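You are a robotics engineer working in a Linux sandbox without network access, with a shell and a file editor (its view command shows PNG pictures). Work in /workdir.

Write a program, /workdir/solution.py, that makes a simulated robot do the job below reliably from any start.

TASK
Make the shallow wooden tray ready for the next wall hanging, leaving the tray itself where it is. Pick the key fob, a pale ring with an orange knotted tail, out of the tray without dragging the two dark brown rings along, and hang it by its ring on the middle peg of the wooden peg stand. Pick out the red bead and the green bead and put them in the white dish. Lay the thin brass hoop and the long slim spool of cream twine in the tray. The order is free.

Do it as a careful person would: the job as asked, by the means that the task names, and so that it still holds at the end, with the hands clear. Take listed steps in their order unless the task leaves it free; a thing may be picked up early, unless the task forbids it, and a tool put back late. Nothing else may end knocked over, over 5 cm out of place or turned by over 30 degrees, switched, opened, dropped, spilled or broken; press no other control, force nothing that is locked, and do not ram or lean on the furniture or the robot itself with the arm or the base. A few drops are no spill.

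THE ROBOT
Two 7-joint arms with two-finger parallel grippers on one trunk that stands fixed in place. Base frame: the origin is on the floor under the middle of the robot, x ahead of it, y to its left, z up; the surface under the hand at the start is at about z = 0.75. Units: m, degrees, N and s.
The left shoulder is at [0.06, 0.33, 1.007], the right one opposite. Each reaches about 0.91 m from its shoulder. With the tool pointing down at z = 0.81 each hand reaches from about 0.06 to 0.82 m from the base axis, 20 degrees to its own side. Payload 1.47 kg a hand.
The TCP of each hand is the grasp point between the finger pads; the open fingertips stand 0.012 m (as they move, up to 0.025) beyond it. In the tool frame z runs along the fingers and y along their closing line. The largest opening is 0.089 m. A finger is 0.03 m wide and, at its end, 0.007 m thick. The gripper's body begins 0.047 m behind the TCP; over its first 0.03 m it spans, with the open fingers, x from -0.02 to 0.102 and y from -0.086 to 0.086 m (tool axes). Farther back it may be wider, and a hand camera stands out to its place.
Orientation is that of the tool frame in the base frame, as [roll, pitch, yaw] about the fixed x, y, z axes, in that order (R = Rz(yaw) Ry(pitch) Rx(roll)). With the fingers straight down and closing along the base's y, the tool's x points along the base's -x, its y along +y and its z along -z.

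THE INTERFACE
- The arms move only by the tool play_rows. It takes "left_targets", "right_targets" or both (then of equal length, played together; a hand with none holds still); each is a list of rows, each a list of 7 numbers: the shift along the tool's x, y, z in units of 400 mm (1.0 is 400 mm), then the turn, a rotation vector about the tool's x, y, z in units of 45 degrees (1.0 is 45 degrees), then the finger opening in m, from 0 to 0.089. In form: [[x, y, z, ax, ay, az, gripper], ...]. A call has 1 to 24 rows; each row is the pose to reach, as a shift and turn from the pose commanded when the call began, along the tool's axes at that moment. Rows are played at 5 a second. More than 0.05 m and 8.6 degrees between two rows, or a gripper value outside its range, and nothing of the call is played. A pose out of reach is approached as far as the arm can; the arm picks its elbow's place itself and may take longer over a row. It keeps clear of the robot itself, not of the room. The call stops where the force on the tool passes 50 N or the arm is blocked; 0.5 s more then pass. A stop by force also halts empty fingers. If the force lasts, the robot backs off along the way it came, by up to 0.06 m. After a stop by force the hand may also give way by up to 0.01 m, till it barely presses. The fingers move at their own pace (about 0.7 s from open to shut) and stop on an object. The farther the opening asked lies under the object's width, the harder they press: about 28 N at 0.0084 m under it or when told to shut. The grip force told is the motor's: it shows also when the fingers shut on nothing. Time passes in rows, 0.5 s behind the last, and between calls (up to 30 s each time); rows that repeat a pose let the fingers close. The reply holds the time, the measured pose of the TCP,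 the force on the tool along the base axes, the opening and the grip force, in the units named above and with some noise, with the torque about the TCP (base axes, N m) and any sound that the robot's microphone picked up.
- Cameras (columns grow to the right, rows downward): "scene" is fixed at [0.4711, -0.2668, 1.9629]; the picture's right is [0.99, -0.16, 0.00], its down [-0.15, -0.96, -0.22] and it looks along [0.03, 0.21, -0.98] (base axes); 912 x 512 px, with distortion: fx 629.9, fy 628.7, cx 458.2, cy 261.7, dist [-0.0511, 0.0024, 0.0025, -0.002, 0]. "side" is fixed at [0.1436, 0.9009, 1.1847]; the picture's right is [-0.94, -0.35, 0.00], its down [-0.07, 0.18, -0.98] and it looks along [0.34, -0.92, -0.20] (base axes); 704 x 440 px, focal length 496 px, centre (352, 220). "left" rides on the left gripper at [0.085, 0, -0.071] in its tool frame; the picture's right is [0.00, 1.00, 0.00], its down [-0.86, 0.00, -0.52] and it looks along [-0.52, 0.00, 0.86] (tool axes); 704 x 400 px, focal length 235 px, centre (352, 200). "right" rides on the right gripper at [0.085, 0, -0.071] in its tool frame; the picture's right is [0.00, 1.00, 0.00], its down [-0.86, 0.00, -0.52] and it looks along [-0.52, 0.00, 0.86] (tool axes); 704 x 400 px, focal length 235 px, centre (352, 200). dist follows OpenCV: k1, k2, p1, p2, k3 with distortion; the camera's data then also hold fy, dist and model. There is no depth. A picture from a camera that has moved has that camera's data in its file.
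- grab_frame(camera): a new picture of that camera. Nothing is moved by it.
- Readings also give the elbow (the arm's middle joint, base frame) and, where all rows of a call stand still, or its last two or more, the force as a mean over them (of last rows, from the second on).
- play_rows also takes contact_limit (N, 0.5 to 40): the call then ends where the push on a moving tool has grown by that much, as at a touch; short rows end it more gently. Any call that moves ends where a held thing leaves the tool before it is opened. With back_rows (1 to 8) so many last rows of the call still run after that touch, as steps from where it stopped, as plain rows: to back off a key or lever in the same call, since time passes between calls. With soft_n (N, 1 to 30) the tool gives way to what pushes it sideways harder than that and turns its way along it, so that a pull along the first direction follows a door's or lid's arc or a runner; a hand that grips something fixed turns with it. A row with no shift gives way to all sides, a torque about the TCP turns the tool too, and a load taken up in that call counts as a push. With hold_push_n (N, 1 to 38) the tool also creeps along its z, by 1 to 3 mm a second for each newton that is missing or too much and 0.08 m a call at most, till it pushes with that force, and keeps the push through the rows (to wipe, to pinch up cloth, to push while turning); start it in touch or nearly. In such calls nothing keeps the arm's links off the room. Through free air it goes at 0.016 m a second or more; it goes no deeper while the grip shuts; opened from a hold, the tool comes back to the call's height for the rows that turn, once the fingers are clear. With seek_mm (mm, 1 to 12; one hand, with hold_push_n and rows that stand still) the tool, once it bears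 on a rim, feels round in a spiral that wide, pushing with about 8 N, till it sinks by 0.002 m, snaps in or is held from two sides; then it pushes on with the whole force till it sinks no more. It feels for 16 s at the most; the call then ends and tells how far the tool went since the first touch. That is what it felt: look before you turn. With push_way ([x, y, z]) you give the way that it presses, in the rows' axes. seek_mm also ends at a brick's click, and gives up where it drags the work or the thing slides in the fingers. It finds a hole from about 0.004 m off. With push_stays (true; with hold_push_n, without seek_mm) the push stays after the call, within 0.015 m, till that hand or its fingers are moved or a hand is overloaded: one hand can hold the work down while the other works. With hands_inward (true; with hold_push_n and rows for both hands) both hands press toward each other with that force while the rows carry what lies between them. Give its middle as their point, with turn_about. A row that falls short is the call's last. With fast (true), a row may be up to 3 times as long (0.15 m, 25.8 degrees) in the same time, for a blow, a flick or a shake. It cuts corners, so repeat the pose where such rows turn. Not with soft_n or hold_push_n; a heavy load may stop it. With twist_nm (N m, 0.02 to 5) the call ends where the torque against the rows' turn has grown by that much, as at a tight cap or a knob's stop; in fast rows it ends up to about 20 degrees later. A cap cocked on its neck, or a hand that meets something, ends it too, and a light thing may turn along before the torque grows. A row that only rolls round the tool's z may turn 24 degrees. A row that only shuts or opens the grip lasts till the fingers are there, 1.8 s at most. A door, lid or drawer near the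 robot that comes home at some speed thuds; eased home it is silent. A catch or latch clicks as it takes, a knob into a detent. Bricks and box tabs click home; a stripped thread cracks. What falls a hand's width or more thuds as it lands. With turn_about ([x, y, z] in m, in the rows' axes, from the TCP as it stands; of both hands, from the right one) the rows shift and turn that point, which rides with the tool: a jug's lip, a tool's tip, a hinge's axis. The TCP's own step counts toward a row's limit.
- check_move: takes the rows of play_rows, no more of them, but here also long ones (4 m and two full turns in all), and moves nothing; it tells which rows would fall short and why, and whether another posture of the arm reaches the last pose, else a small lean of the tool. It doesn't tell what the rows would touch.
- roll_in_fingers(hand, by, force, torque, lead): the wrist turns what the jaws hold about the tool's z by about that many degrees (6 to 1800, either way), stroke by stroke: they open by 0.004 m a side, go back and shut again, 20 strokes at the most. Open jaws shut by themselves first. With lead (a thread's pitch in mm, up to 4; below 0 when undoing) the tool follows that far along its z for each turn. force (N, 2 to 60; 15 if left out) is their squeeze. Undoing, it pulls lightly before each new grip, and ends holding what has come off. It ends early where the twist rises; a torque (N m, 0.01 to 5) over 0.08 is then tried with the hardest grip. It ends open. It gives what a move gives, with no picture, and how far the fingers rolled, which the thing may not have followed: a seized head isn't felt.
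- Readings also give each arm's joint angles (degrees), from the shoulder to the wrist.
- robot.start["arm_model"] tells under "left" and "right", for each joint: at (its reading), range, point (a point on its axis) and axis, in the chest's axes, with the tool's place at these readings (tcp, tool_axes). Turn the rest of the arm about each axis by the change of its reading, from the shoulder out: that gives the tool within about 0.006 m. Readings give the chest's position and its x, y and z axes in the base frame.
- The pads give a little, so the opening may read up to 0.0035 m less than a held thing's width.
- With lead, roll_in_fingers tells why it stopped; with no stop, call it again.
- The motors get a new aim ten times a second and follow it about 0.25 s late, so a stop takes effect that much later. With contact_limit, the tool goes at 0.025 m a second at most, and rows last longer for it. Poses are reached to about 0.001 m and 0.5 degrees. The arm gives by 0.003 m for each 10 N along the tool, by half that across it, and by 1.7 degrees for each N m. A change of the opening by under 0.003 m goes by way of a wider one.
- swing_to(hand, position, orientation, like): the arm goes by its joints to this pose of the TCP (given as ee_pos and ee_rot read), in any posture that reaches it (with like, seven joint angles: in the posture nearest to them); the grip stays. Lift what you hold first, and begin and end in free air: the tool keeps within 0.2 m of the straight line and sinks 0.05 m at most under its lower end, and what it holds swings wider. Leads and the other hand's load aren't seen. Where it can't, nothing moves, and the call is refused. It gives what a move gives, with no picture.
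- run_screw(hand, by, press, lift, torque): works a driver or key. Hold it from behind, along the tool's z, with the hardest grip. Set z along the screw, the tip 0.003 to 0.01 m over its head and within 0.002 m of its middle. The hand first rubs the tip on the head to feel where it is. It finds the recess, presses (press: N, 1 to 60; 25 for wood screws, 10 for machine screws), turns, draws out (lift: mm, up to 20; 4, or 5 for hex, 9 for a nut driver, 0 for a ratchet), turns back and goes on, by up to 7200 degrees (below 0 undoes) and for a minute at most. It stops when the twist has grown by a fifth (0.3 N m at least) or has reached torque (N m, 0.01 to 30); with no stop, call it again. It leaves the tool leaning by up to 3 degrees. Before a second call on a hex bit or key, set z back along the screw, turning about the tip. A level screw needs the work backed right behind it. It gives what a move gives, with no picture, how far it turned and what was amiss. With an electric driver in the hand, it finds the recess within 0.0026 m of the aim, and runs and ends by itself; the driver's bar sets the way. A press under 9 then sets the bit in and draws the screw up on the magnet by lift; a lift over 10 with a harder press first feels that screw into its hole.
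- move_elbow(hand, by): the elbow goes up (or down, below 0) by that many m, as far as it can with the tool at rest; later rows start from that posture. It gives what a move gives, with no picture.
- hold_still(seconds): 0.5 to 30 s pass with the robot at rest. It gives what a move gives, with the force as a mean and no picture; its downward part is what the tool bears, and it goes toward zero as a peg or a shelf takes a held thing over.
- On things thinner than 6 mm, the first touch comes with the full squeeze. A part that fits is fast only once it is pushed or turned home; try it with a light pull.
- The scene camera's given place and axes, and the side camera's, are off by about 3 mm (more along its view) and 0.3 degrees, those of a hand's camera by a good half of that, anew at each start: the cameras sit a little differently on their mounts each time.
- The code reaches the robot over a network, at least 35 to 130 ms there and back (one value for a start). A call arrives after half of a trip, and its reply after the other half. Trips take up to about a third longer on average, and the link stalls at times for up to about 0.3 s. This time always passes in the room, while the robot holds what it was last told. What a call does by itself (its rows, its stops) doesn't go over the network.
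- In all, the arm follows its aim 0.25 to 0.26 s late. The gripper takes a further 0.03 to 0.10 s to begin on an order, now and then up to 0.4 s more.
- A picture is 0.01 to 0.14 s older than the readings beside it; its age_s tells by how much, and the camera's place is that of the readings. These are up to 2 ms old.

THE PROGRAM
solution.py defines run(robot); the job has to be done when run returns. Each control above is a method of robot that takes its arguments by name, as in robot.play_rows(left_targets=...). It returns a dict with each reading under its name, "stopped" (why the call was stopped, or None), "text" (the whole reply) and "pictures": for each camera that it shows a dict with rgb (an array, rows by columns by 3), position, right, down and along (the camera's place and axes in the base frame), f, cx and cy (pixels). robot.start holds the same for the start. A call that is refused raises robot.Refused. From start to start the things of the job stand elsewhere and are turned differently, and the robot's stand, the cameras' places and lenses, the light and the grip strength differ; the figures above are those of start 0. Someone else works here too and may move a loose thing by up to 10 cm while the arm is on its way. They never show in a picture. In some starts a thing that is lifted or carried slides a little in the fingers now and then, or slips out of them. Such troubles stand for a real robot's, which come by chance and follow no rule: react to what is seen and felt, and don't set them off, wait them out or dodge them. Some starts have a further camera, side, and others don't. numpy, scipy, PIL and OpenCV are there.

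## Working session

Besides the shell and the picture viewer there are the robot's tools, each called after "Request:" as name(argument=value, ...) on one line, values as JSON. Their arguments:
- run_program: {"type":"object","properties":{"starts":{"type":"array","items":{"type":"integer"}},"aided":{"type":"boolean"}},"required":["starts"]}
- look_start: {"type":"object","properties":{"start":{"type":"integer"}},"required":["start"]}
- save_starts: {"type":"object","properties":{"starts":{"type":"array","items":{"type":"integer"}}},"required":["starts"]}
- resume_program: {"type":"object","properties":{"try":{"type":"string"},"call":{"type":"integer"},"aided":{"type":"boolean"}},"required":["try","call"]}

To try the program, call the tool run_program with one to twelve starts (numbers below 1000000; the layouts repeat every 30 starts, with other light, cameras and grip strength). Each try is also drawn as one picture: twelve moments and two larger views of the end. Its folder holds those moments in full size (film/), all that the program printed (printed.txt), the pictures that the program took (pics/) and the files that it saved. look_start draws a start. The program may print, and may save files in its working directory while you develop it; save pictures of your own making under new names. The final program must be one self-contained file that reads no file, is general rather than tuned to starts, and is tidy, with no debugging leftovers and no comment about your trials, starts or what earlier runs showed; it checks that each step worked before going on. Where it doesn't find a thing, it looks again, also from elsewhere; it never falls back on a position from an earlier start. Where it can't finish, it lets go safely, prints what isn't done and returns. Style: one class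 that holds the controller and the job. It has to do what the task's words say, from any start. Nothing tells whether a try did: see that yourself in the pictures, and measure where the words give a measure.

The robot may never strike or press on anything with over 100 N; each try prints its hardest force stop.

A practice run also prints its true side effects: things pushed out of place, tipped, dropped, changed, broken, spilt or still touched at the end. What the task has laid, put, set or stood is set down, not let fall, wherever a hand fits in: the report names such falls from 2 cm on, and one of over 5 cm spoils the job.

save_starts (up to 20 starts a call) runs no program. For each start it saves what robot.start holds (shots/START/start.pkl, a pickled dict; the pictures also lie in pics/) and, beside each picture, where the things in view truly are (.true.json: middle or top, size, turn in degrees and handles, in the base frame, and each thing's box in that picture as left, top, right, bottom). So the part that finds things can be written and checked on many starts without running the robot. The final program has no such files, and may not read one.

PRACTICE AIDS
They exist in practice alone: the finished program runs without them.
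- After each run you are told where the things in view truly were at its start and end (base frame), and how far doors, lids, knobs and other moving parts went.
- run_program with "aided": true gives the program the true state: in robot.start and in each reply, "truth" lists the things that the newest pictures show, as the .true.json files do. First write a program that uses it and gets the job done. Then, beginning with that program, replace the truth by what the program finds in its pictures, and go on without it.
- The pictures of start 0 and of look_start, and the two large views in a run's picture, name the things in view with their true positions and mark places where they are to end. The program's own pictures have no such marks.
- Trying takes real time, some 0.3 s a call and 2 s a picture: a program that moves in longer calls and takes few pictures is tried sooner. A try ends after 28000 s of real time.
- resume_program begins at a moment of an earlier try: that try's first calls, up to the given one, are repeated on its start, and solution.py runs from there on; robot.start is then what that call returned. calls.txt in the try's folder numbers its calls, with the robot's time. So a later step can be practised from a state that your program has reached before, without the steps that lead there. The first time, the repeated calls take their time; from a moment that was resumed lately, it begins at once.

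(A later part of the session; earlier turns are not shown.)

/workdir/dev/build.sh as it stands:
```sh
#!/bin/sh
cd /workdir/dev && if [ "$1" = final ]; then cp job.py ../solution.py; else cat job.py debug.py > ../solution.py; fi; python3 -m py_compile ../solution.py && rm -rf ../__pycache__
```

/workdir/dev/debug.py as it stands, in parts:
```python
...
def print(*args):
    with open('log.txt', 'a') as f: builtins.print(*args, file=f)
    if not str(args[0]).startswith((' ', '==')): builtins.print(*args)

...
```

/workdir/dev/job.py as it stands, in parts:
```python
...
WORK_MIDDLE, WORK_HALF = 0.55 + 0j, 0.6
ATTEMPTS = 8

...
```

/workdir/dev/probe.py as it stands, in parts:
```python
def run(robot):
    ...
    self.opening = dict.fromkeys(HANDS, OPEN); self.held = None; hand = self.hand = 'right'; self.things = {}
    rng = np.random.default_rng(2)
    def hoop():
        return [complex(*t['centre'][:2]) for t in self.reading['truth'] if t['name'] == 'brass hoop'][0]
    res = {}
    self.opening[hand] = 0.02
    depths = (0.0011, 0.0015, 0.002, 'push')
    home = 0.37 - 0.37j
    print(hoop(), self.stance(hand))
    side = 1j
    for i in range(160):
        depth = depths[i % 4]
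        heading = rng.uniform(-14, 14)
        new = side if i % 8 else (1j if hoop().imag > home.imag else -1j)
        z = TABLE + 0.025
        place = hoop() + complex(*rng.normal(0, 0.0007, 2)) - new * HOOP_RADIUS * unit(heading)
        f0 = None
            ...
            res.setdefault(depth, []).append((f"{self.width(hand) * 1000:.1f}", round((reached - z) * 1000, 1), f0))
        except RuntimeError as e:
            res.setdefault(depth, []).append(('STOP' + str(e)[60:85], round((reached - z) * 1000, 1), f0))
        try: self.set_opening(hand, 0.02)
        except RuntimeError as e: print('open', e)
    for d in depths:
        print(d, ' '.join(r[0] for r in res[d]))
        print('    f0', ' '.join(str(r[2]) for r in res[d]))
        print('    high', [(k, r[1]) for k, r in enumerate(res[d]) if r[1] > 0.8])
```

Request:
resume_program(try="037_start444448", call=83, aided=true)

```text
start 444448: the program ran to its end; ended at 1641 s after 1122 calls; force stops 0; side effects: ring tray was pushed out of place; ring tray is still touched; picture: runs/038_start444448/film.png
truly, at the start (base frame, m): knotted key fob middle [0.401, -0.007, 0.761], turned -178.0 degrees; middle peg top [0.725, -0.18, 1.138], turned -90.0 degrees; wooden bead middle [0.327, -0.039, 0.767], turned 92.0 degrees; bead dish middle [0.56, -0.08, 0.767], turned 90.0 degrees; wooden bead middle [0.324, 0.025, 0.767], turned 92.0 degrees; brass hoop middle [0.371, -0.423, 0.752], turned -42.0 degrees; ring tray top [0.367, -0.048, 0.755], turned 92.0 degrees; twine spool middle [0.714, 0.27, 0.77], turned -124.0 degrees; ring tray middle [0.367, -0.048, 0.763], turned 92.0 degrees; small wooden ring middle [0.41, -0.126, 0.761], turned 92.0 degrees; large wooden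 ring middle [0.335, -0.124, 0.761], turned 92.0 degrees
truly, at the end (base frame, m): knotted key fob middle [0.742, -0.179, 1.078], turned -91.0 degrees; middle peg top [0.725, -0.18, 1.138], turned -90.0 degrees; wooden bead middle [0.546, -0.102, 0.766], turned 119.0 degrees; bead dish middle [0.562, -0.08, 0.767], turned 90.0 degrees; wooden bead middle [0.593, -0.066, 0.766], turned 148.0 degrees; brass hoop middle [0.44, -0.359, 0.758], turned -33.0 degrees; ring tray top [0.43, -0.322, 0.755], turned 100.0 degrees; twine spool middle [0.714, 0.27, 0.77], turned -124.0 degrees; ring tray middle [0.43, -0.322, 0.763], turned 100.0 degrees; small wooden ring middle [0.494, -0.401, 0.763], turned 83.0 degrees; large wooden ring middle [0.399, -0.411, 0.763], turned 107.0 degrees; wooden bead middle [0.586, -0.112, 0.766], turned 90.0 degrees; working cord middle [0.403, 0.388, 0.752]; wooden bead middle [0.562, -0.08, 0.766], turned 90.0 degrees; working cord middle [0.412, 0.379, 0.752]; wooden bead middle [0.523, -0.066, 0.766], turned 89.0 degrees
 7.3 7.0 8.0 5.7 6.1 5.0 7.3 5.7 4.9 4.6 4.9 5.6 4.2 0.1 5.9 0.2 5.5 6.0 6.8 5.0 6.7 5.0 5.6 0.3 6.1 5.2 0.0 6.1 6.6 4.1 6.0 4.3 5.7 5.8 5.6 4.0 6.7 6.3 7.0 6.4
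    f0 5.2 3.4 4.6 5.2 3.8 4.0 6.2 5.4 5.2 5.2 4.0 3.1 2.7 1.4 6.0 4.7 4.8 4.9 5.1 5.4 4.2 5.2 4.2 2.5 5.6 3.6 4.6 3.8 5.3 4.9 5.2 8.1 5.1 5.2 4.1 4.6 4.9 5.5 4.9 4.6
    high [(0, np.float64(6.1)), (1, np.float64(6.2)), (2, np.float64(6.3)), (3, np.float64(6.3)), (4, np.float64(6.2)), (5, np.float64(6.4)), (6, np.float64(6.1)), (7, np.float64(6.3)), (8, np.float64(6.4)), (9, np.float64(6.2)), (10, np.float64(6.2)), (11, np.float64(6.2)), (12, np.float64(6.1)), (13, np.float64(7.6)), (14, np.float64(6.3)), (15, np.float64(6.0)), (16, np.float64(6.2)), (17, np.float64(6.3)), (18, np.float64(5.9)), (19, np.float64(6.3)), (20, np.float64(6.2)), (21, np.float64(6.2)), (22, np.float64(6.1)), (23, np.float64(7.2)), (24, np.float64(6.3)), (25, np.float64(6.3)), (26, np.float64(6.2)), (27, np.float64(6.2)), (28, np.float64(6.1)), (29, np.float64(6.2)), (30, np.float64(6.2)), (31, np.float64(6.1)), (32, np.float64(6.3)), (33, np.float64(6.3)), (34, np.float64(6.3)), (35, np.float64(6.4)), (36, np.float64(6.2)), (37, np.float64(6.2)), (38, np.float64(6.2)), (39, np.float64(6.2))]
push 4.5 5.3 6.6 7.5 6.1 4.8 4.3 4.2 4.5 4.2 4.1 5.9 4.8 4.4 4.8 5.5 6.0 4.3 6.6 4.3 4.1 4.1 6.5 5.5 4.1 4.5 6.0 6.0 5.1 4.6 6.7 7.0 4.6 3.9 6.8 6.7 0.0 6.3 6.7 4.6
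    f0 3.5 2.9 2.1 2.3 3.1 3.5 2.2 3.5 3.1 1.9 4.1 2.7 2.9 1.9 3.5 1.6 3.1 3.2 2.9 2.7 2.6 3.5 2.4 4.9 2.5 3.0 2.9 3.5 3.4 2.9 3.2 3.0 3.0 2.4 2.9 3.6 2.8 3.0 3.2 2.5
    high [(0, np.float64(5.9)), (1, np.float64(6.1)), (2, np.float64(6.3)), (3, np.float64(6.3)), (4, np.float64(6.4)), (5, np.float64(6.0)), (6, np.float64(6.1)), (7, np.float64(6.2)), (8, np.float64(6.4)), (9, np.float64(6.4)), (10, np.float64(6.4)), (11, np.float64(6.4)), (12, np.float64(6.3)), (13, np.float64(5.9)), (14, np.float64(6.1)), (15, np.float64(6.2)), (16, np.float64(6.2)), (17, np.float64(6.2)), (18, np.float64(6.2)), (19, np.float64(6.3)), (20, np.float64(7.6)), (21, np.float64(6.1)), (22, np.float64(6.5)), (23, np.float64(6.0)), (24, np.float64(6.1)), (25, np.float64(6.0)), (26, np.float64(6.1)), (27, np.float64(6.2)), (28, np.float64(6.3)), (29, np.float64(6.1)), (30, np.float64(6.2)), (31, np.float64(6.3)), (32, np.float64(6.2)), (33, np.float64(6.3)), (34, np.float64(6.2)), (35, np.float64(6.2)), (36, np.float64(6.1)), (37, np.float64(6.2)), (38, np.float64(6.3)), (39, np.float64(6.4))]
```

```bash
cd /workdir; sed -i "s/print('    high', \[(k, r\[1\])/print('    high', [(k, float(r[1]))/; s/    print(hoop(), self.stance(hand))/    assert abs(hoop() - home) < 0.08, hoop()/" dev/probe.py; cat dev/job.py dev/probe.py > solution.py; tail -12 dev/probe.py
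```

```text
                self.move(hand, z=reached - depth, still=2)
                f0 = self.reading['right_force'][2]
                self.set_opening(hand, 0)
            res.setdefault(depth, []).append((f"{self.width(hand) * 1000:.1f}", round((reached - z) * 1000, 1), f0))
        except RuntimeError as e:
            res.setdefault(depth, []).append(('STOP' + str(e)[60:85], round((reached - z) * 1000, 1), f0))
        try: self.set_opening(hand, 0.02)
        except RuntimeError as e: print('open', e)
    for d in depths:
        print(d, ' '.join(r[0] for r in res[d]))
        print('    f0', ' '.join(str(r[2]) for r in res[d]))
        print('    high', [(k, float(r[1])) for k, r in enumerate(res[d]) if r[1] > 0.8])
```

Request:
resume_program(try="037_start444448", call=70, aided=true)

```text
start 444448: the program ran to its end; ended at 1724 s after 1121 calls; force stops 0; side effects: none; picture: runs/039_start444448/film.png
truly, at the start (base frame, m): knotted key fob middle [0.401, -0.007, 0.761], turned -178.0 degrees; middle peg top [0.725, -0.18, 1.138], turned -90.0 degrees; wooden bead middle [0.327, -0.039, 0.767], turned 92.0 degrees; bead dish middle [0.56, -0.08, 0.767], turned 90.0 degrees; wooden bead middle [0.324, 0.025, 0.767], turned 92.0 degrees; brass hoop middle [0.371, -0.423, 0.752], turned -42.0 degrees; ring tray top [0.367, -0.048, 0.755], turned 92.0 degrees; twine spool middle [0.714, 0.27, 0.77], turned -124.0 degrees; ring tray middle [0.367, -0.048, 0.763], turned 92.0 degrees; small wooden ring middle [0.41, -0.126, 0.761], turned 92.0 degrees; large wooden ring middle [0.335, -0.124, 0.761], turned 92.0 degrees
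truly, at the end (base frame, m): knotted key fob middle [0.742, -0.179, 1.078], turned -91.0 degrees; middle peg top [0.725, -0.18, 1.138], turned -90.0 degrees; wooden bead middle [0.544, -0.102, 0.766], turned 119.0 degrees; bead dish middle [0.56, -0.08, 0.767], turned 90.0 degrees; wooden bead middle [0.591, -0.066, 0.766], turned 148.0 degrees; brass hoop middle [0.43, -0.365, 0.752], turned -49.0 degrees; ring tray top [0.367, -0.048, 0.755], turned 92.0 degrees; twine spool middle [0.714, 0.27, 0.77], turned -124.0 degrees; ring tray middle [0.367, -0.048, 0.763], turned 92.0 degrees; small wooden ring middle [0.41, -0.126, 0.761], turned 92.0 degrees; large wooden ring middle [0.335, -0.124, 0.761], turned 92.0 degrees; wooden bead middle [0.584, -0.112, 0.766], turned 90.0 degrees; wooden bead middle [0.521, -0.066, 0.766], turned 89.0 degrees; wooden bead middle [0.56, -0.08, 0.766], turned 90.0 degrees; wooden bead middle [0.559, -0.038, 0.766], turned 88.0 degrees; working cord middle [0.403, 0.388, 0.752]
0.0011 7.6 6.4 7.3 5.4 8.0 7.9 0.3 6.3 8.1 6.9 7.1 5.7 7.9 6.7 4.9 7.9 4.5 6.6 8.1 8.1 6.9 8.0 7.7 7.8 8.0 6.6 0.0 0.0 6.2 8.2 4.4 7.7 7.8 6.4 6.9 7.5 8.2 8.2 8.2 8.0
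    f0 2.1 2.7 2.6 3.1 3.2 2.4 2.4 2.0 2.7 2.2 2.3 3.0 2.9 2.7 2.4 3.1 2.3 3.7 2.7 1.5 2.4 2.1 3.1 2.6 3.3 2.2 2.7 2.7 2.9 2.0 3.1 2.6 5.2 3.2 2.7 3.0 2.7 2.9 2.4 2.6
    high []
0.0015 7.8 4.0 6.2 6.4 6.0 7.9 8.2 7.5 4.5 4.8 5.3 5.1 8.0 7.6 8.1 7.7 7.7 7.1 6.6 6.9 7.2 7.1 6.7 8.2 7.5 7.1 4.2 5.7 8.0 5.0 5.1 6.7 0.1 5.0 6.1 4.8 7.1 0.0 7.5 6.0
    f0 2.3 2.8 2.8 5.2 4.6 4.0 1.7 5.5 1.7 3.0 4.7 5.5 2.7 5.7 2.7 4.2 2.8 5.7 1.8 1.9 2.9 3.4 2.8 2.7 3.1 5.0 2.9 4.7 2.7 3.8 3.2 5.2 2.5 4.3 1.9 2.2 2.6 4.9 2.2 1.8
    high []
0.002 8.0 6.8 7.7 7.1 6.8 6.0 4.8 4.2 6.0 7.6 0.0 8.0 5.5 8.0 5.3 4.8 7.5 4.8 8.0 8.1 7.5 8.0 3.9 7.8 7.6 7.9 8.0 7.8 7.9 4.6 7.7 4.1 6.7 6.8 4.0 7.2 6.2 4.7 6.9 4.4
    f0 5.1 4.4 5.9 5.8 5.9 6.1 5.2 5.0 6.3 5.4 4.9 4.5 5.3 5.1 4.9 5.5 4.4 4.4 5.3 4.6 5.9 3.8 4.7 5.3 4.3 4.6 5.3 5.3 4.7 5.0 5.3 5.6 5.7 4.6 5.6 5.2 5.4 4.2 5.1 5.8
    high []
push 4.4 5.7 6.7 7.1 5.5 4.1 7.9 5.0 8.0 8.1 8.0 6.7 0.1 7.9 5.7 4.3 8.3 6.4 7.9 7.1 4.9 8.0 7.1 7.6 7.4 6.3 7.1 8.0 7.5 6.4 7.9 7.9 5.0 7.5 7.7 6.9 6.0 5.6 6.7 8.1
    f0 1.6 3.7 3.2 3.4 3.2 3.1 2.9 3.3 3.1 3.1 3.0 2.6 3.6 3.6 2.6 2.4 1.6 2.9 3.3 2.9 3.5 3.6 3.9 3.2 2.0 2.9 5.0 2.3 2.9 2.5 2.6 3.7 2.5 4.0 3.8 2.5 2.3 2.5 4.0 2.8
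    high []
```

```bash
cd /workdir/dev; sed -i 's/^ATTEMPTS = 8$/ATTEMPTS = 12/' job.py; cp job.py job_v10.py; ./build.sh final; diff job_v9.py ../solution.py; python3 -c "
a=(11010,23431,35013,47016,59017,71018,183019,295030,407022,519013,631034,743055)
b=(13007,27019,141020,253011,365032,477023,589014,701026,813026,925018,37025,149012)
print([n%30 for n in a],[n%30 for n in b])"
```

```text
97c97
< ATTEMPTS = 8
---
> ATTEMPTS = 12
[0, 1, 3, 6, 7, 8, 19, 10, 12, 13, 14, 15] [17, 19, 20, 21, 22, 23, 24, 16, 26, 28, 5, 2]
```

Request:
run_program(starts=[11010,23431,35013,47016,59017,71018,183009,295030,407022,519013,631034,743055])

```text
start 11010: the program ran to its end; ended at 285 s after 126 calls; force stops 0; side effects: none; picture: runs/040_start11010/film.png
truly, at the start (base frame, m): knotted key fob middle [0.381, 0.094, 0.761], turned -179.0 degrees; middle peg top [0.725, -0.13, 1.138], turned -90.0 degrees; wooden bead middle [0.307, 0.062, 0.767], turned 91.0 degrees; bead dish middle [0.56, -0.03, 0.767], turned 90.0 degrees; wooden bead middle [0.306, 0.127, 0.767], turned 91.0 degrees; brass hoop middle [0.436, -0.297, 0.752], turned -6.0 degrees; ring tray top [0.347, 0.053, 0.755], turned 91.0 degrees; twine spool middle [0.714, 0.32, 0.77], turned -124.0 degrees; ring tray middle [0.347, 0.053, 0.763], turned 91.0 degrees; small wooden ring middle [0.389, -0.026, 0.761], turned 91.0 degrees; large wooden ring middle [0.313, -0.023, 0.761], turned 91.0 degrees
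truly, at the end (base frame, m): knotted key fob middle [0.741, -0.131, 1.078], turned -89.0 degrees; middle peg top [0.725, -0.13, 1.138], turned -90.0 degrees; wooden bead middle [0.589, -0.019, 0.766], turned 77.0 degrees; bead dish middle [0.56, -0.03, 0.767], turned 90.0 degrees; wooden bead middle [0.544, -0.049, 0.766], turned -16.0 degrees; brass hoop middle [0.354, 0.099, 0.758], turned -5.0 degrees; ring tray top [0.347, 0.053, 0.755], turned 91.0 degrees; twine spool middle [0.35, 0.081, 0.778], turned -142.0 degrees; ring tray middle [0.347, 0.053, 0.763], turned 91.0 degrees; small wooden ring middle [0.389, -0.026, 0.761], turned 91.0 degrees; large wooden ring middle [0.314, -0.023, 0.761], turned 91.0 degrees; working cord middle [0.403, 0.438, 0.752]; working cord middle [0.412, 0.429, 0.752]; working cord middle [0.42, 0.421, 0.752]; working cord middle [0.427, 0.413, 0.752]; working cord middle [0.436, 0.414, 0.752]
truly, parts that move: phone side button slides from 0 (shut) to 1 (open) mm: -0 at the start, -0 to -0 on the way, -0 at the end
All is in its place.

start 23431: the program ran to its end; ended at 286 s after 133 calls; force stops 0; side effects: none; picture: runs/040_start23431/film.png
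truly, at the start (base frame, m): knotted key fob middle [0.328, -0.038, 0.761], turned 4.0 degrees; middle peg top [0.725, -0.13, 1.138], turned -90.0 degrees; wooden bead middle [0.401, -0.003, 0.767], turned -86.0 degrees; bead dish middle [0.56, -0.03, 0.767], turned 90.0 degrees; wooden bead middle [0.405, -0.068, 0.767], turned -86.0 degrees; brass hoop middle [0.418, -0.328, 0.752], turned -94.0 degrees; ring tray top [0.36, 0.004, 0.755], turned -86.0 degrees; twine spool middle [0.714, 0.32, 0.77], turned -124.0 degrees; ring tray middle [0.36, 0.004, 0.763], turned -86.0 degrees; small wooden ring middle [0.314, 0.081, 0.761], turned -86.0 degrees; large wooden ring middle [0.39, 0.081, 0.761], turned -86.0 degrees
truly, at the end (base frame, m): knotted key fob middle [0.738, -0.13, 1.078], turned -90.0 degrees; middle peg top [0.725, -0.13, 1.138], turned -90.0 degrees; wooden bead middle [0.542, -0.053, 0.766], turned -67.0 degrees; bead dish middle [0.56, -0.03, 0.767], turned 90.0 degrees; wooden bead middle [0.59, -0.019, 0.766], turned -86.0 degrees; brass hoop middle [0.353, -0.039, 0.758], turned -97.0 degrees; ring tray top [0.361, 0.004, 0.755], turned -86.0 degrees; twine spool middle [0.357, -0.043, 0.778], turned -127.0 degrees; ring tray middle [0.361, 0.004, 0.763], turned -86.0 degrees; small wooden ring middle [0.315, 0.081, 0.761], turned -86.0 degrees; large wooden ring middle [0.39, 0.082, 0.761], turned -86.0 degrees; working cord middle [0.403, 0.438, 0.752]; working cord middle [0.412, 0.429, 0.752]; working cord middle [0.42, 0.421, 0.752]; working cord middle [0.427, 0.413, 0.752]; working cord middle [0.436, 0.414, 0.752]
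truly, parts that move: phone side button slides from 0 (shut) to 1 (open) mm: -0 at the start, -0 to -0 on the way, -0 at the end
All is in its place.

start 35013: the program ran to its end; ended at 329 s after 159 calls; force stops 0; side effects: none; picture: runs/040_start35013/film.png
truly, at the start (base frame, m): knotted key fob middle [0.455, 0.06, 0.761], turned 180.0 degrees; middle peg top [0.775, -0.18, 1.138], turned -90.0 degrees; wooden bead middle [0.38, 0.03, 0.767], turned 90.0 degrees; bead dish middle [0.61, -0.08, 0.767], turned 90.0 degrees; wooden bead middle [0.38, 0.095, 0.767], turned 90.0 degrees; brass hoop middle [0.385, -0.264, 0.752], turned -66.0 degrees; ring tray top [0.42, 0.02, 0.755], turned 90.0 degrees; twine spool middle [0.764, 0.27, 0.77], turned -124.0 degrees; ring tray middle [0.42, 0.02, 0.763], turned 90.0 degrees; small wooden ring middle [0.46, -0.06, 0.761], turned 90.0 degrees; large wooden ring middle [0.385, -0.055, 0.761], turned 90.0 degrees
truly, at the end (base frame, m): knotted key fob middle [0.783, -0.18, 1.079], turned -90.0 degrees; middle peg top [0.775, -0.18, 1.138], turned -90.0 degrees; wooden bead middle [0.592, -0.106, 0.766], turned 109.0 degrees; bead dish middle [0.61, -0.08, 0.767], turned 90.0 degrees; wooden bead middle [0.642, -0.07, 0.766], turned 115.0 degrees; brass hoop middle [0.428, 0.064, 0.758], turned -63.0 degrees; ring tray top [0.42, 0.02, 0.755], turned 90.0 degrees; twine spool middle [0.434, 0.058, 0.778], turned 34.0 degrees; ring tray middle [0.42, 0.02, 0.763], turned 90.0 degrees; small wooden ring middle [0.46, -0.06, 0.761], turned 90.0 degrees; large wooden ring middle [0.385, -0.055, 0.761], turned 90.0 degrees; working cord middle [0.453, 0.388, 0.752]; working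 cord middle [0.462, 0.379, 0.752]; working cord middle [0.35, 0.484, 0.738]; working cord middle [0.47, 0.371, 0.752]; half-knotted macrame middle [0.482, 0.533, 0.762], turned 90.0 degrees
truly, parts that move: phone side button slides from 0 (shut) to 1 (open) mm: -0 at the start, -0 to -0 on the way, -0 at the end
hoop: it slipped out of the fingers.
hoop: the fingers missed it.
All is in its place.

start 47016: the program ran to its end; ended at 277 s after 126 calls; force stops 0; side effects: none; picture: runs/040_start47016/film.png
truly, at the start (base frame, m): knotted key fob middle [0.361, -0.051, 0.761], turned 13.0 degrees; middle peg top [0.775, -0.23, 1.138], turned -90.0 degrees; wooden bead middle [0.428, -0.006, 0.767], turned -77.0 degrees; bead dish middle [0.61, -0.13, 0.767], turned 90.0 degrees; wooden bead middle [0.442, -0.069, 0.767], turned -77.0 degrees; brass hoop middle [0.439, -0.343, 0.752], turned -137.0 degrees; ring tray top [0.387, -0.005, 0.755], turned -77.0 degrees; twine spool middle [0.764, 0.22, 0.77], turned -124.0 degrees; ring tray middle [0.387, -0.005, 0.763], turned -77.0 degrees; small wooden ring middle [0.331, 0.065, 0.761], turned -77.0 degrees; large wooden ring middle [0.405, 0.076, 0.761], turned -77.0 degrees
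truly, at the end (base frame, m): knotted key fob middle [0.788, -0.228, 1.078], turned -91.0 degrees; middle peg top [0.775, -0.23, 1.138], turned -90.0 degrees; wooden bead middle [0.593, -0.155, 0.766], turned -64.0 degrees; bead dish middle [0.61, -0.128, 0.767], turned 91.0 degrees; wooden bead middle [0.645, -0.105, 0.766], turned -48.0 degrees; brass hoop middle [0.392, -0.053, 0.758], turned -137.0 degrees; ring tray top [0.389, -0.003, 0.755], turned -77.0 degrees; twine spool middle [0.386, -0.045, 0.778], turned -130.0 degrees; ring tray middle [0.389, -0.003, 0.763], turned -77.0 degrees; small wooden ring middle [0.332, 0.065, 0.761], turned -77.0 degrees; large wooden ring middle [0.406, 0.078, 0.761], turned -77.0 degrees; half-knotted macrame middle [0.482, 0.483, 0.762], turned 90.0 degrees; working cord middle [0.343, 0.464, 0.741]; working cord middle [0.349, 0.434, 0.738]; working cord middle [0.341, 0.444, 0.733]; working cord middle [0.453, 0.338, 0.752]
truly, parts that move: phone side button slides from 0 (shut) to 1 (open) mm: -0 at the start, -0 to -0 on the way, -0 at the end
All is in its place.

start 59017: the program ran to its end; ended at 279 s after 126 calls; force stops 0; side effects: none; picture: runs/040_start59017/film.png
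truly, at the start (base frame, m): knotted key fob middle [0.447, 0.032, 0.761], turned 171.0 degrees; middle peg top [0.775, -0.23, 1.138], turned -90.0 degrees; wooden bead middle [0.368, 0.014, 0.767], turned 81.0 degrees; bead dish middle [0.61, -0.13, 0.767], turned 90.0 degrees; wooden bead middle [0.378, 0.078, 0.767], turned 81.0 degrees; brass hoop middle [0.407, -0.394, 0.752], turned 3.0 degrees; ring tray top [0.406, -0.002, 0.755], turned 81.0 degrees; twine spool middle [0.764, 0.22, 0.77], turned -124.0 degrees; ring tray middle [0.406, -0.002, 0.763], turned 81.0 degrees; small wooden ring middle [0.433, -0.087, 0.761], turned 81.0 degrees; large wooden ring middle [0.36, -0.071, 0.761], turned 81.0 degrees
truly, at the end (base frame, m): knotted key fob middle [0.783, -0.23, 1.079], turned -90.0 degrees; middle peg top [0.775, -0.23, 1.138], turned -90.0 degrees; wooden bead middle [0.592, -0.155, 0.766], turned 113.0 degrees; bead dish middle [0.61, -0.13, 0.767], turned 90.0 degrees; wooden bead middle [0.644, -0.114, 0.766], turned -11.0 degrees; brass hoop middle [0.421, 0.042, 0.758], turned 6.0 degrees; ring tray top [0.406, -0.002, 0.755], turned 81.0 degrees; twine spool middle [0.411, 0.026, 0.778], turned -169.0 degrees; ring tray middle [0.406, -0.002, 0.763], turned 81.0 degrees; small wooden ring middle [0.433, -0.087, 0.761], turned 81.0 degrees; large wooden ring middle [0.36, -0.071, 0.761], turned 81.0 degrees; half-knotted macrame middle [0.482, 0.483, 0.762], turned 90.0 degrees; working cord middle [0.343, 0.464, 0.741]; working cord middle [0.35, 0.434, 0.738]; working cord middle [0.341, 0.444, 0.733]; working cord middle [0.339, 0.479, 0.734]
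truly, parts that move: phone side button slides from 0 (shut) to 1 (open) mm: -0 at the start, -0 to -0 on the way, -0 at the end
All is in its place.

start 71018: the program ran to its end; ended at 270 s after 119 calls; force stops 0; side effects: none; picture: runs/040_start71018/film.png
truly, at the start (base frame, m): knotted key fob middle [0.405, 0.06, 0.761], turned -180.0 degrees; middle peg top [0.725, -0.18, 1.138], turned -90.0 degrees; wooden bead middle [0.33, 0.03, 0.767], turned 90.0 degrees; bead dish middle [0.56, -0.08, 0.767], turned 90.0 degrees; wooden bead middle [0.33, 0.095, 0.767], turned 90.0 degrees; brass hoop middle [0.324, -0.418, 0.752], turned -80.0 degrees; ring tray top [0.37, 0.02, 0.755], turned 90.0 degrees; twine spool middle [0.714, 0.27, 0.77], turned -124.0 degrees; ring tray middle [0.37, 0.02, 0.763], turned 90.0 degrees; small wooden ring middle [0.41, -0.06, 0.761], turned 90.0 degrees; large wooden ring middle [0.335, -0.055, 0.761], turned 90.0 degrees
truly, at the end (base frame, m): knotted key fob middle [0.731, -0.179, 1.079], turned -90.0 degrees; middle peg top [0.725, -0.18, 1.138], turned -90.0 degrees; wooden bead middle [0.591, -0.068, 0.766], turned 96.0 degrees; bead dish middle [0.56, -0.08, 0.767], turned 90.0 degrees; wooden bead middle [0.548, -0.1, 0.766], turned -18.0 degrees; brass hoop middle [0.381, 0.072, 0.758], turned -79.0 degrees; ring tray top [0.37, 0.02, 0.755], turned 90.0 degrees; twine spool middle [0.391, 0.052, 0.777], turned -164.0 degrees; ring tray middle [0.37, 0.02, 0.763], turned 90.0 degrees; small wooden ring middle [0.41, -0.06, 0.761], turned 90.0 degrees; large wooden ring middle [0.335, -0.055, 0.761], turned 90.0 degrees; working cord middle [0.403, 0.388, 0.752];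 working cord middle [0.412, 0.379, 0.752]; half-knotted macrame middle [0.432, 0.533, 0.762], turned 90.0 degrees; working cord middle [0.42, 0.371, 0.752]; working cord middle [0.427, 0.363, 0.752]
truly, parts that move: phone side button slides from 0 (shut) to 1 (open) mm: -0 at the start, -0 to -0 on the way, -0 at the end
All is in its place.

start 183009: the program ran to its end; ended at 289 s after 133 calls; force stops 0; side effects: none; picture: runs/040_start183009/film.png
truly, at the start (base frame, m): knotted key fob middle [0.445, 0.052, 0.761], turned -179.0 degrees; middle peg top [0.775, -0.23, 1.138], turned -90.0 degrees; wooden bead middle [0.371, 0.02, 0.767], turned 91.0 degrees; bead dish middle [0.61, -0.13, 0.767], turned 90.0 degrees; wooden bead middle [0.369, 0.085, 0.767], turned 91.0 degrees; brass hoop middle [0.36, -0.245, 0.752], turned 179.0 degrees; ring tray top [0.411, 0.011, 0.755], turned 91.0 degrees; twine spool middle [0.764, 0.22, 0.77], turned -124.0 degrees; ring tray middle [0.411, 0.011, 0.763], turned 91.0 degrees; small wooden ring middle [0.453, -0.068, 0.761], turned 91.0 degrees; large wooden ring middle [0.378, -0.065, 0.761], turned 91.0 degrees
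truly, at the end (base frame, m): knotted key fob middle [0.782, -0.23, 1.079], turned -90.0 degrees; middle peg top [0.775, -0.23, 1.138], turned -90.0 degrees; wooden bead middle [0.593, -0.153, 0.766], turned 113.0 degrees; bead dish middle [0.61, -0.13, 0.767], turned 90.0 degrees; wooden bead middle [0.645, -0.114, 0.766], turned -12.0 degrees; brass hoop middle [0.419, 0.06, 0.758], turned 179.0 degrees; ring tray top [0.411, 0.011, 0.755], turned 91.0 degrees; twine spool middle [0.425, 0.048, 0.778], turned -154.0 degrees; ring tray middle [0.411, 0.011, 0.763], turned 91.0 degrees; small wooden ring middle [0.453, -0.068, 0.761], turned 91.0 degrees; large wooden ring middle [0.378, -0.065, 0.761], turned 91.0 degrees; half-knotted macrame middle [0.482, 0.483, 0.762], turned 90.0 degrees; working cord middle [0.343, 0.464, 0.741]; working cord middle [0.349, 0.434, 0.738]; working cord middle [0.341, 0.444, 0.733]; working cord middle [0.453, 0.338, 0.752]
truly, parts that move: phone side button slides from 0 (shut) to 1 (open) mm: -0 at the start, -0 to -0 on the way, -0 at the end
All is in its place.

start 295030: the program ran to its end; ended at 271 s after 119 calls; force stops 0; side effects: none; picture: runs/040_start295030/film.png
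truly, at the start (base frame, m): knotted key fob middle [0.446, 0.127, 0.761], turned 174.0 degrees; middle peg top [0.775, -0.13, 1.138], turned -90.0 degrees; wooden bead middle [0.368, 0.105, 0.767], turned 84.0 degrees; bead dish middle [0.61, -0.03, 0.767], turned 90.0 degrees; wooden bead middle [0.375, 0.17, 0.767], turned 84.0 degrees; brass hoop middle [0.374, -0.16, 0.752], turned -14.0 degrees; ring tray top [0.407, 0.091, 0.755], turned 84.0 degrees; twine spool middle [0.764, 0.32, 0.77], turned -124.0 degrees; ring tray middle [0.407, 0.091, 0.763], turned 84.0 degrees; small wooden ring middle [0.439, 0.007, 0.761], turned 84.0 degrees; large wooden ring middle [0.365, 0.02, 0.761], turned 84.0 degrees
truly, at the end (base frame, m): knotted key fob middle [0.784, -0.13, 1.079], turned -91.0 degrees; middle peg top [0.775, -0.13, 1.138], turned -90.0 degrees; wooden bead middle [0.595, -0.06, 0.766], turned 118.0 degrees; bead dish middle [0.61, -0.03, 0.767], turned 90.0 degrees; wooden bead middle [0.646, -0.012, 0.766], turned -3.0 degrees; brass hoop middle [0.423, 0.133, 0.758], turned -13.0 degrees; ring tray top [0.408, 0.091, 0.755], turned 84.0 degrees; twine spool middle [0.415, 0.132, 0.779], turned -137.0 degrees; ring tray middle [0.408, 0.091, 0.763], turned 84.0 degrees; small wooden ring middle [0.439, 0.007, 0.761], turned 84.0 degrees; large wooden ring middle [0.365, 0.02, 0.761], turned 84.0 degrees; working cord middle [0.453, 0.438, 0.752]; working cord middle [0.462, 0.429, 0.752]; working cord middle [0.47, 0.421, 0.752]; working cord middle [0.477, 0.413, 0.752]; working cord middle [0.486, 0.414, 0.752]
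truly, parts that move: phone side button slides from 0 (shut) to 1 (open) mm: -0 at the start, -0 to -0 on the way, -0 at the end
All is in its place.

start 407022: the program ran to its end; ended at 274 s after 126 calls; force stops 0; side effects: none; picture: runs/040_start407022/film.png
truly, at the start (base frame, m): knotted key fob middle [0.232, 0.026, 0.761], turned -4.0 degrees; middle peg top [0.675, -0.18, 1.138], turned -90.0 degrees; wooden bead middle [0.308, 0.052, 0.767], turned -94.0 degrees; bead dish middle [0.51, -0.08, 0.767], turned 90.0 degrees; wooden bead middle [0.304, -0.013, 0.767], turned -94.0 degrees; brass hoop middle [0.405, -0.384, 0.752], turned -55.0 degrees; ring tray top [0.269, 0.064, 0.755], turned -94.0 degrees; twine spool middle [0.664, 0.27, 0.77], turned -124.0 degrees; ring tray middle [0.269, 0.064, 0.763], turned -94.0 degrees; small wooden ring middle [0.234, 0.146, 0.761], turned -94.0 degrees; large wooden ring middle [0.309, 0.137, 0.761], turned -94.0 degrees
truly, at the end (base frame, m): knotted key fob middle [0.68, -0.176, 1.079], turned -91.0 degrees; middle peg top [0.675, -0.18, 1.138], turned -90.0 degrees; wooden bead middle [0.492, -0.105, 0.766], turned -64.0 degrees; bead dish middle [0.51, -0.08, 0.767], turned 90.0 degrees; wooden bead middle [0.542, -0.07, 0.766], turned -81.0 degrees; brass hoop middle [0.259, 0.018, 0.758], turned -52.0 degrees; ring tray top [0.269, 0.064, 0.755], turned -94.0 degrees; twine spool middle [0.256, 0.031, 0.778], turned -145.0 degrees; ring tray middle [0.269, 0.064, 0.763], turned -94.0 degrees; small wooden ring middle [0.234, 0.146, 0.761], turned -94.0 degrees; large wooden ring middle [0.308, 0.137, 0.761], turned -94.0 degrees; half-knotted macrame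 middle [0.382, 0.533, 0.762], turned 90.0 degrees; working cord middle [0.353, 0.388, 0.752]; working cord middle [0.362, 0.379, 0.752]; working cord middle [0.37, 0.371, 0.752]; working cord middle [0.386, 0.364, 0.752]
truly, parts that move: phone side button slides from 0 (shut) to 1 (open) mm: -0 at the start, -0 to -0 on the way, -0 at the end
All is in its place.

start 519013: the program ran to its end; ended at 294 s after 135 calls; force stops 0; side effects: none; picture: runs/040_start519013/film.png
truly, at the start (base frame, m): knotted key fob middle [0.316, 0.083, 0.761], turned -164.0 degrees; middle peg top [0.675, -0.18, 1.138], turned -90.0 degrees; wooden bead middle [0.252, 0.034, 0.767], turned 106.0 degrees; bead dish middle [0.51, -0.08, 0.767], turned 90.0 degrees; wooden bead middle [0.234, 0.096, 0.767], turned 106.0 degrees; brass hoop middle [0.428, -0.392, 0.752], turned 112.0 degrees; ring tray top [0.293, 0.035, 0.755], turned 106.0 degrees; twine spool middle [0.664, 0.27, 0.77], turned -124.0 degrees; ring tray middle [0.293, 0.035, 0.763], turned 106.0 degrees; small wooden ring middle [0.354, -0.031, 0.761], turned 106.0 degrees; large wooden ring middle [0.28, -0.047, 0.761], turned 106.0 degrees
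truly, at the end (base frame, m): knotted key fob middle [0.689, -0.183, 1.078], turned -90.0 degrees; middle peg top [0.675, -0.18, 1.138], turned -90.0 degrees; wooden bead middle [0.492, -0.104, 0.766], turned 106.0 degrees; bead dish middle [0.51, -0.08, 0.767], turned 90.0 degrees; wooden bead middle [0.541, -0.069, 0.766], turned 124.0 degrees; brass hoop middle [0.285, 0.082, 0.758], turned 113.0 degrees; ring tray top [0.293, 0.035, 0.755], turned 106.0 degrees; twine spool middle [0.301, 0.072, 0.778], turned 65.0 degrees; ring tray middle [0.293, 0.035, 0.763], turned 106.0 degrees; small wooden ring middle [0.354, -0.031, 0.761], turned 106.0 degrees; large wooden ring middle [0.28, -0.047, 0.761], turned 106.0 degrees; half-knotted macrame middle [0.382, 0.533, 0.762], turned 90.0 degrees; working cord middle [0.353, 0.388, 0.752]; working cord middle [0.362, 0.379, 0.752]; working cord middle [0.37, 0.371, 0.752]; working cord middle [0.386, 0.364, 0.752]
truly, parts that move: phone side button slides from 0 (shut) to 1 (open) mm: -0 at the start, -0 to -0 on the way, -0 at the end
All is in its place.

start 631034: the program ran to its end; ended at 295 s after 141 calls; force stops 0; side effects: none; picture: runs/040_start631034/film.png
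truly, at the start (base frame, m): knotted key fob middle [0.455, 0.06, 0.761], turned 180.0 degrees; middle peg top [0.775, -0.18, 1.138], turned -90.0 degrees; wooden bead middle [0.38, 0.03, 0.767], turned 90.0 degrees; bead dish middle [0.61, -0.08, 0.767], turned 90.0 degrees; wooden bead middle [0.38, 0.095, 0.767], turned 90.0 degrees; brass hoop middle [0.372, -0.247, 0.752], turned -56.0 degrees; ring tray top [0.42, 0.02, 0.755], turned 90.0 degrees; twine spool middle [0.764, 0.27, 0.77], turned -124.0 degrees; ring tray middle [0.42, 0.02, 0.763], turned 90.0 degrees; small wooden ring middle [0.46, -0.06, 0.761], turned 90.0 degrees; large wooden ring middle [0.385, -0.055, 0.761], turned 90.0 degrees
truly, at the end (base frame, m): knotted key fob middle [0.785, -0.18, 1.078], turned -89.0 degrees; middle peg top [0.775, -0.18, 1.138], turned -90.0 degrees; wooden bead middle [0.592, -0.103, 0.766], turned 114.0 degrees; bead dish middle [0.61, -0.08, 0.767], turned 90.0 degrees; wooden bead middle [0.637, -0.068, 0.766], turned 124.0 degrees; brass hoop middle [0.432, 0.067, 0.758], turned -56.0 degrees; ring tray top [0.42, 0.02, 0.755], turned 90.0 degrees; twine spool middle [0.43, 0.052, 0.778], turned -161.0 degrees; ring tray middle [0.42, 0.02, 0.763], turned 90.0 degrees; small wooden ring middle [0.46, -0.06, 0.761], turned 90.0 degrees; large wooden ring middle [0.385, -0.055, 0.761], turned 90.0 degrees; working cord middle [0.453, 0.388, 0.752]; working cord middle [0.462, 0.379, 0.752]; working cord middle [0.35, 0.484, 0.738]; working cord middle [0.47, 0.371, 0.752]; working cord middle [0.343, 0.514, 0.741]
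truly, parts that move: phone side button slides from 0 (shut) to 1 (open) mm: -0 at the start, -0 to -0 on the way, -0 at the end
hoop: the fingers missed it.
All is in its place.

start 743055: the program ran to its end; ended at 299 s after 144 calls; force stops 0; side effects: none; picture: runs/040_start743055/film.png
truly, at the start (base frame, m): knotted key fob middle [0.455, 0.06, 0.761], turned 180.0 degrees; middle peg top [0.775, -0.18, 1.138], turned -90.0 degrees; wooden bead middle [0.38, 0.03, 0.767], turned 90.0 degrees; bead dish middle [0.61, -0.08, 0.767], turned 90.0 degrees; wooden bead middle [0.38, 0.095, 0.767], turned 90.0 degrees; brass hoop middle [0.391, -0.305, 0.752], turned -134.0 degrees; ring tray top [0.42, 0.02, 0.755], turned 90.0 degrees; twine spool middle [0.764, 0.27, 0.77], turned -124.0 degrees; ring tray middle [0.42, 0.02, 0.763], turned 90.0 degrees; small wooden ring middle [0.46, -0.06, 0.761], turned 90.0 degrees; large wooden ring middle [0.385, -0.055, 0.761], turned 90.0 degrees
truly, at the end (base frame, m): knotted key fob middle [0.79, -0.181, 1.078], turned -88.0 degrees; middle peg top [0.775, -0.18, 1.138], turned -90.0 degrees; wooden bead middle [0.592, -0.105, 0.766], turned 117.0 degrees; bead dish middle [0.61, -0.08, 0.767], turned 90.0 degrees; wooden bead middle [0.642, -0.067, 0.766], turned 99.0 degrees; brass hoop middle [0.432, 0.066, 0.758], turned -131.0 degrees; ring tray top [0.42, 0.02, 0.755], turned 90.0 degrees; twine spool middle [0.415, 0.067, 0.778], turned -129.0 degrees; ring tray middle [0.42, 0.02, 0.763], turned 90.0 degrees; small wooden ring middle [0.46, -0.06, 0.761], turned 90.0 degrees; large wooden ring middle [0.385, -0.055, 0.761], turned 90.0 degrees; working cord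 middle [0.453, 0.388, 0.752]; working cord middle [0.462, 0.379, 0.752]; working cord middle [0.47, 0.371, 0.752]; half-knotted macrame middle [0.482, 0.533, 0.762], turned 90.0 degrees; working cord middle [0.477, 0.363, 0.752]
truly, parts that move: phone side button slides from 0 (shut) to 1 (open) mm: -0 at the start, -0 to -0 on the way, -0 at the end
hoop: the fingers missed it.
All is in its place.
```

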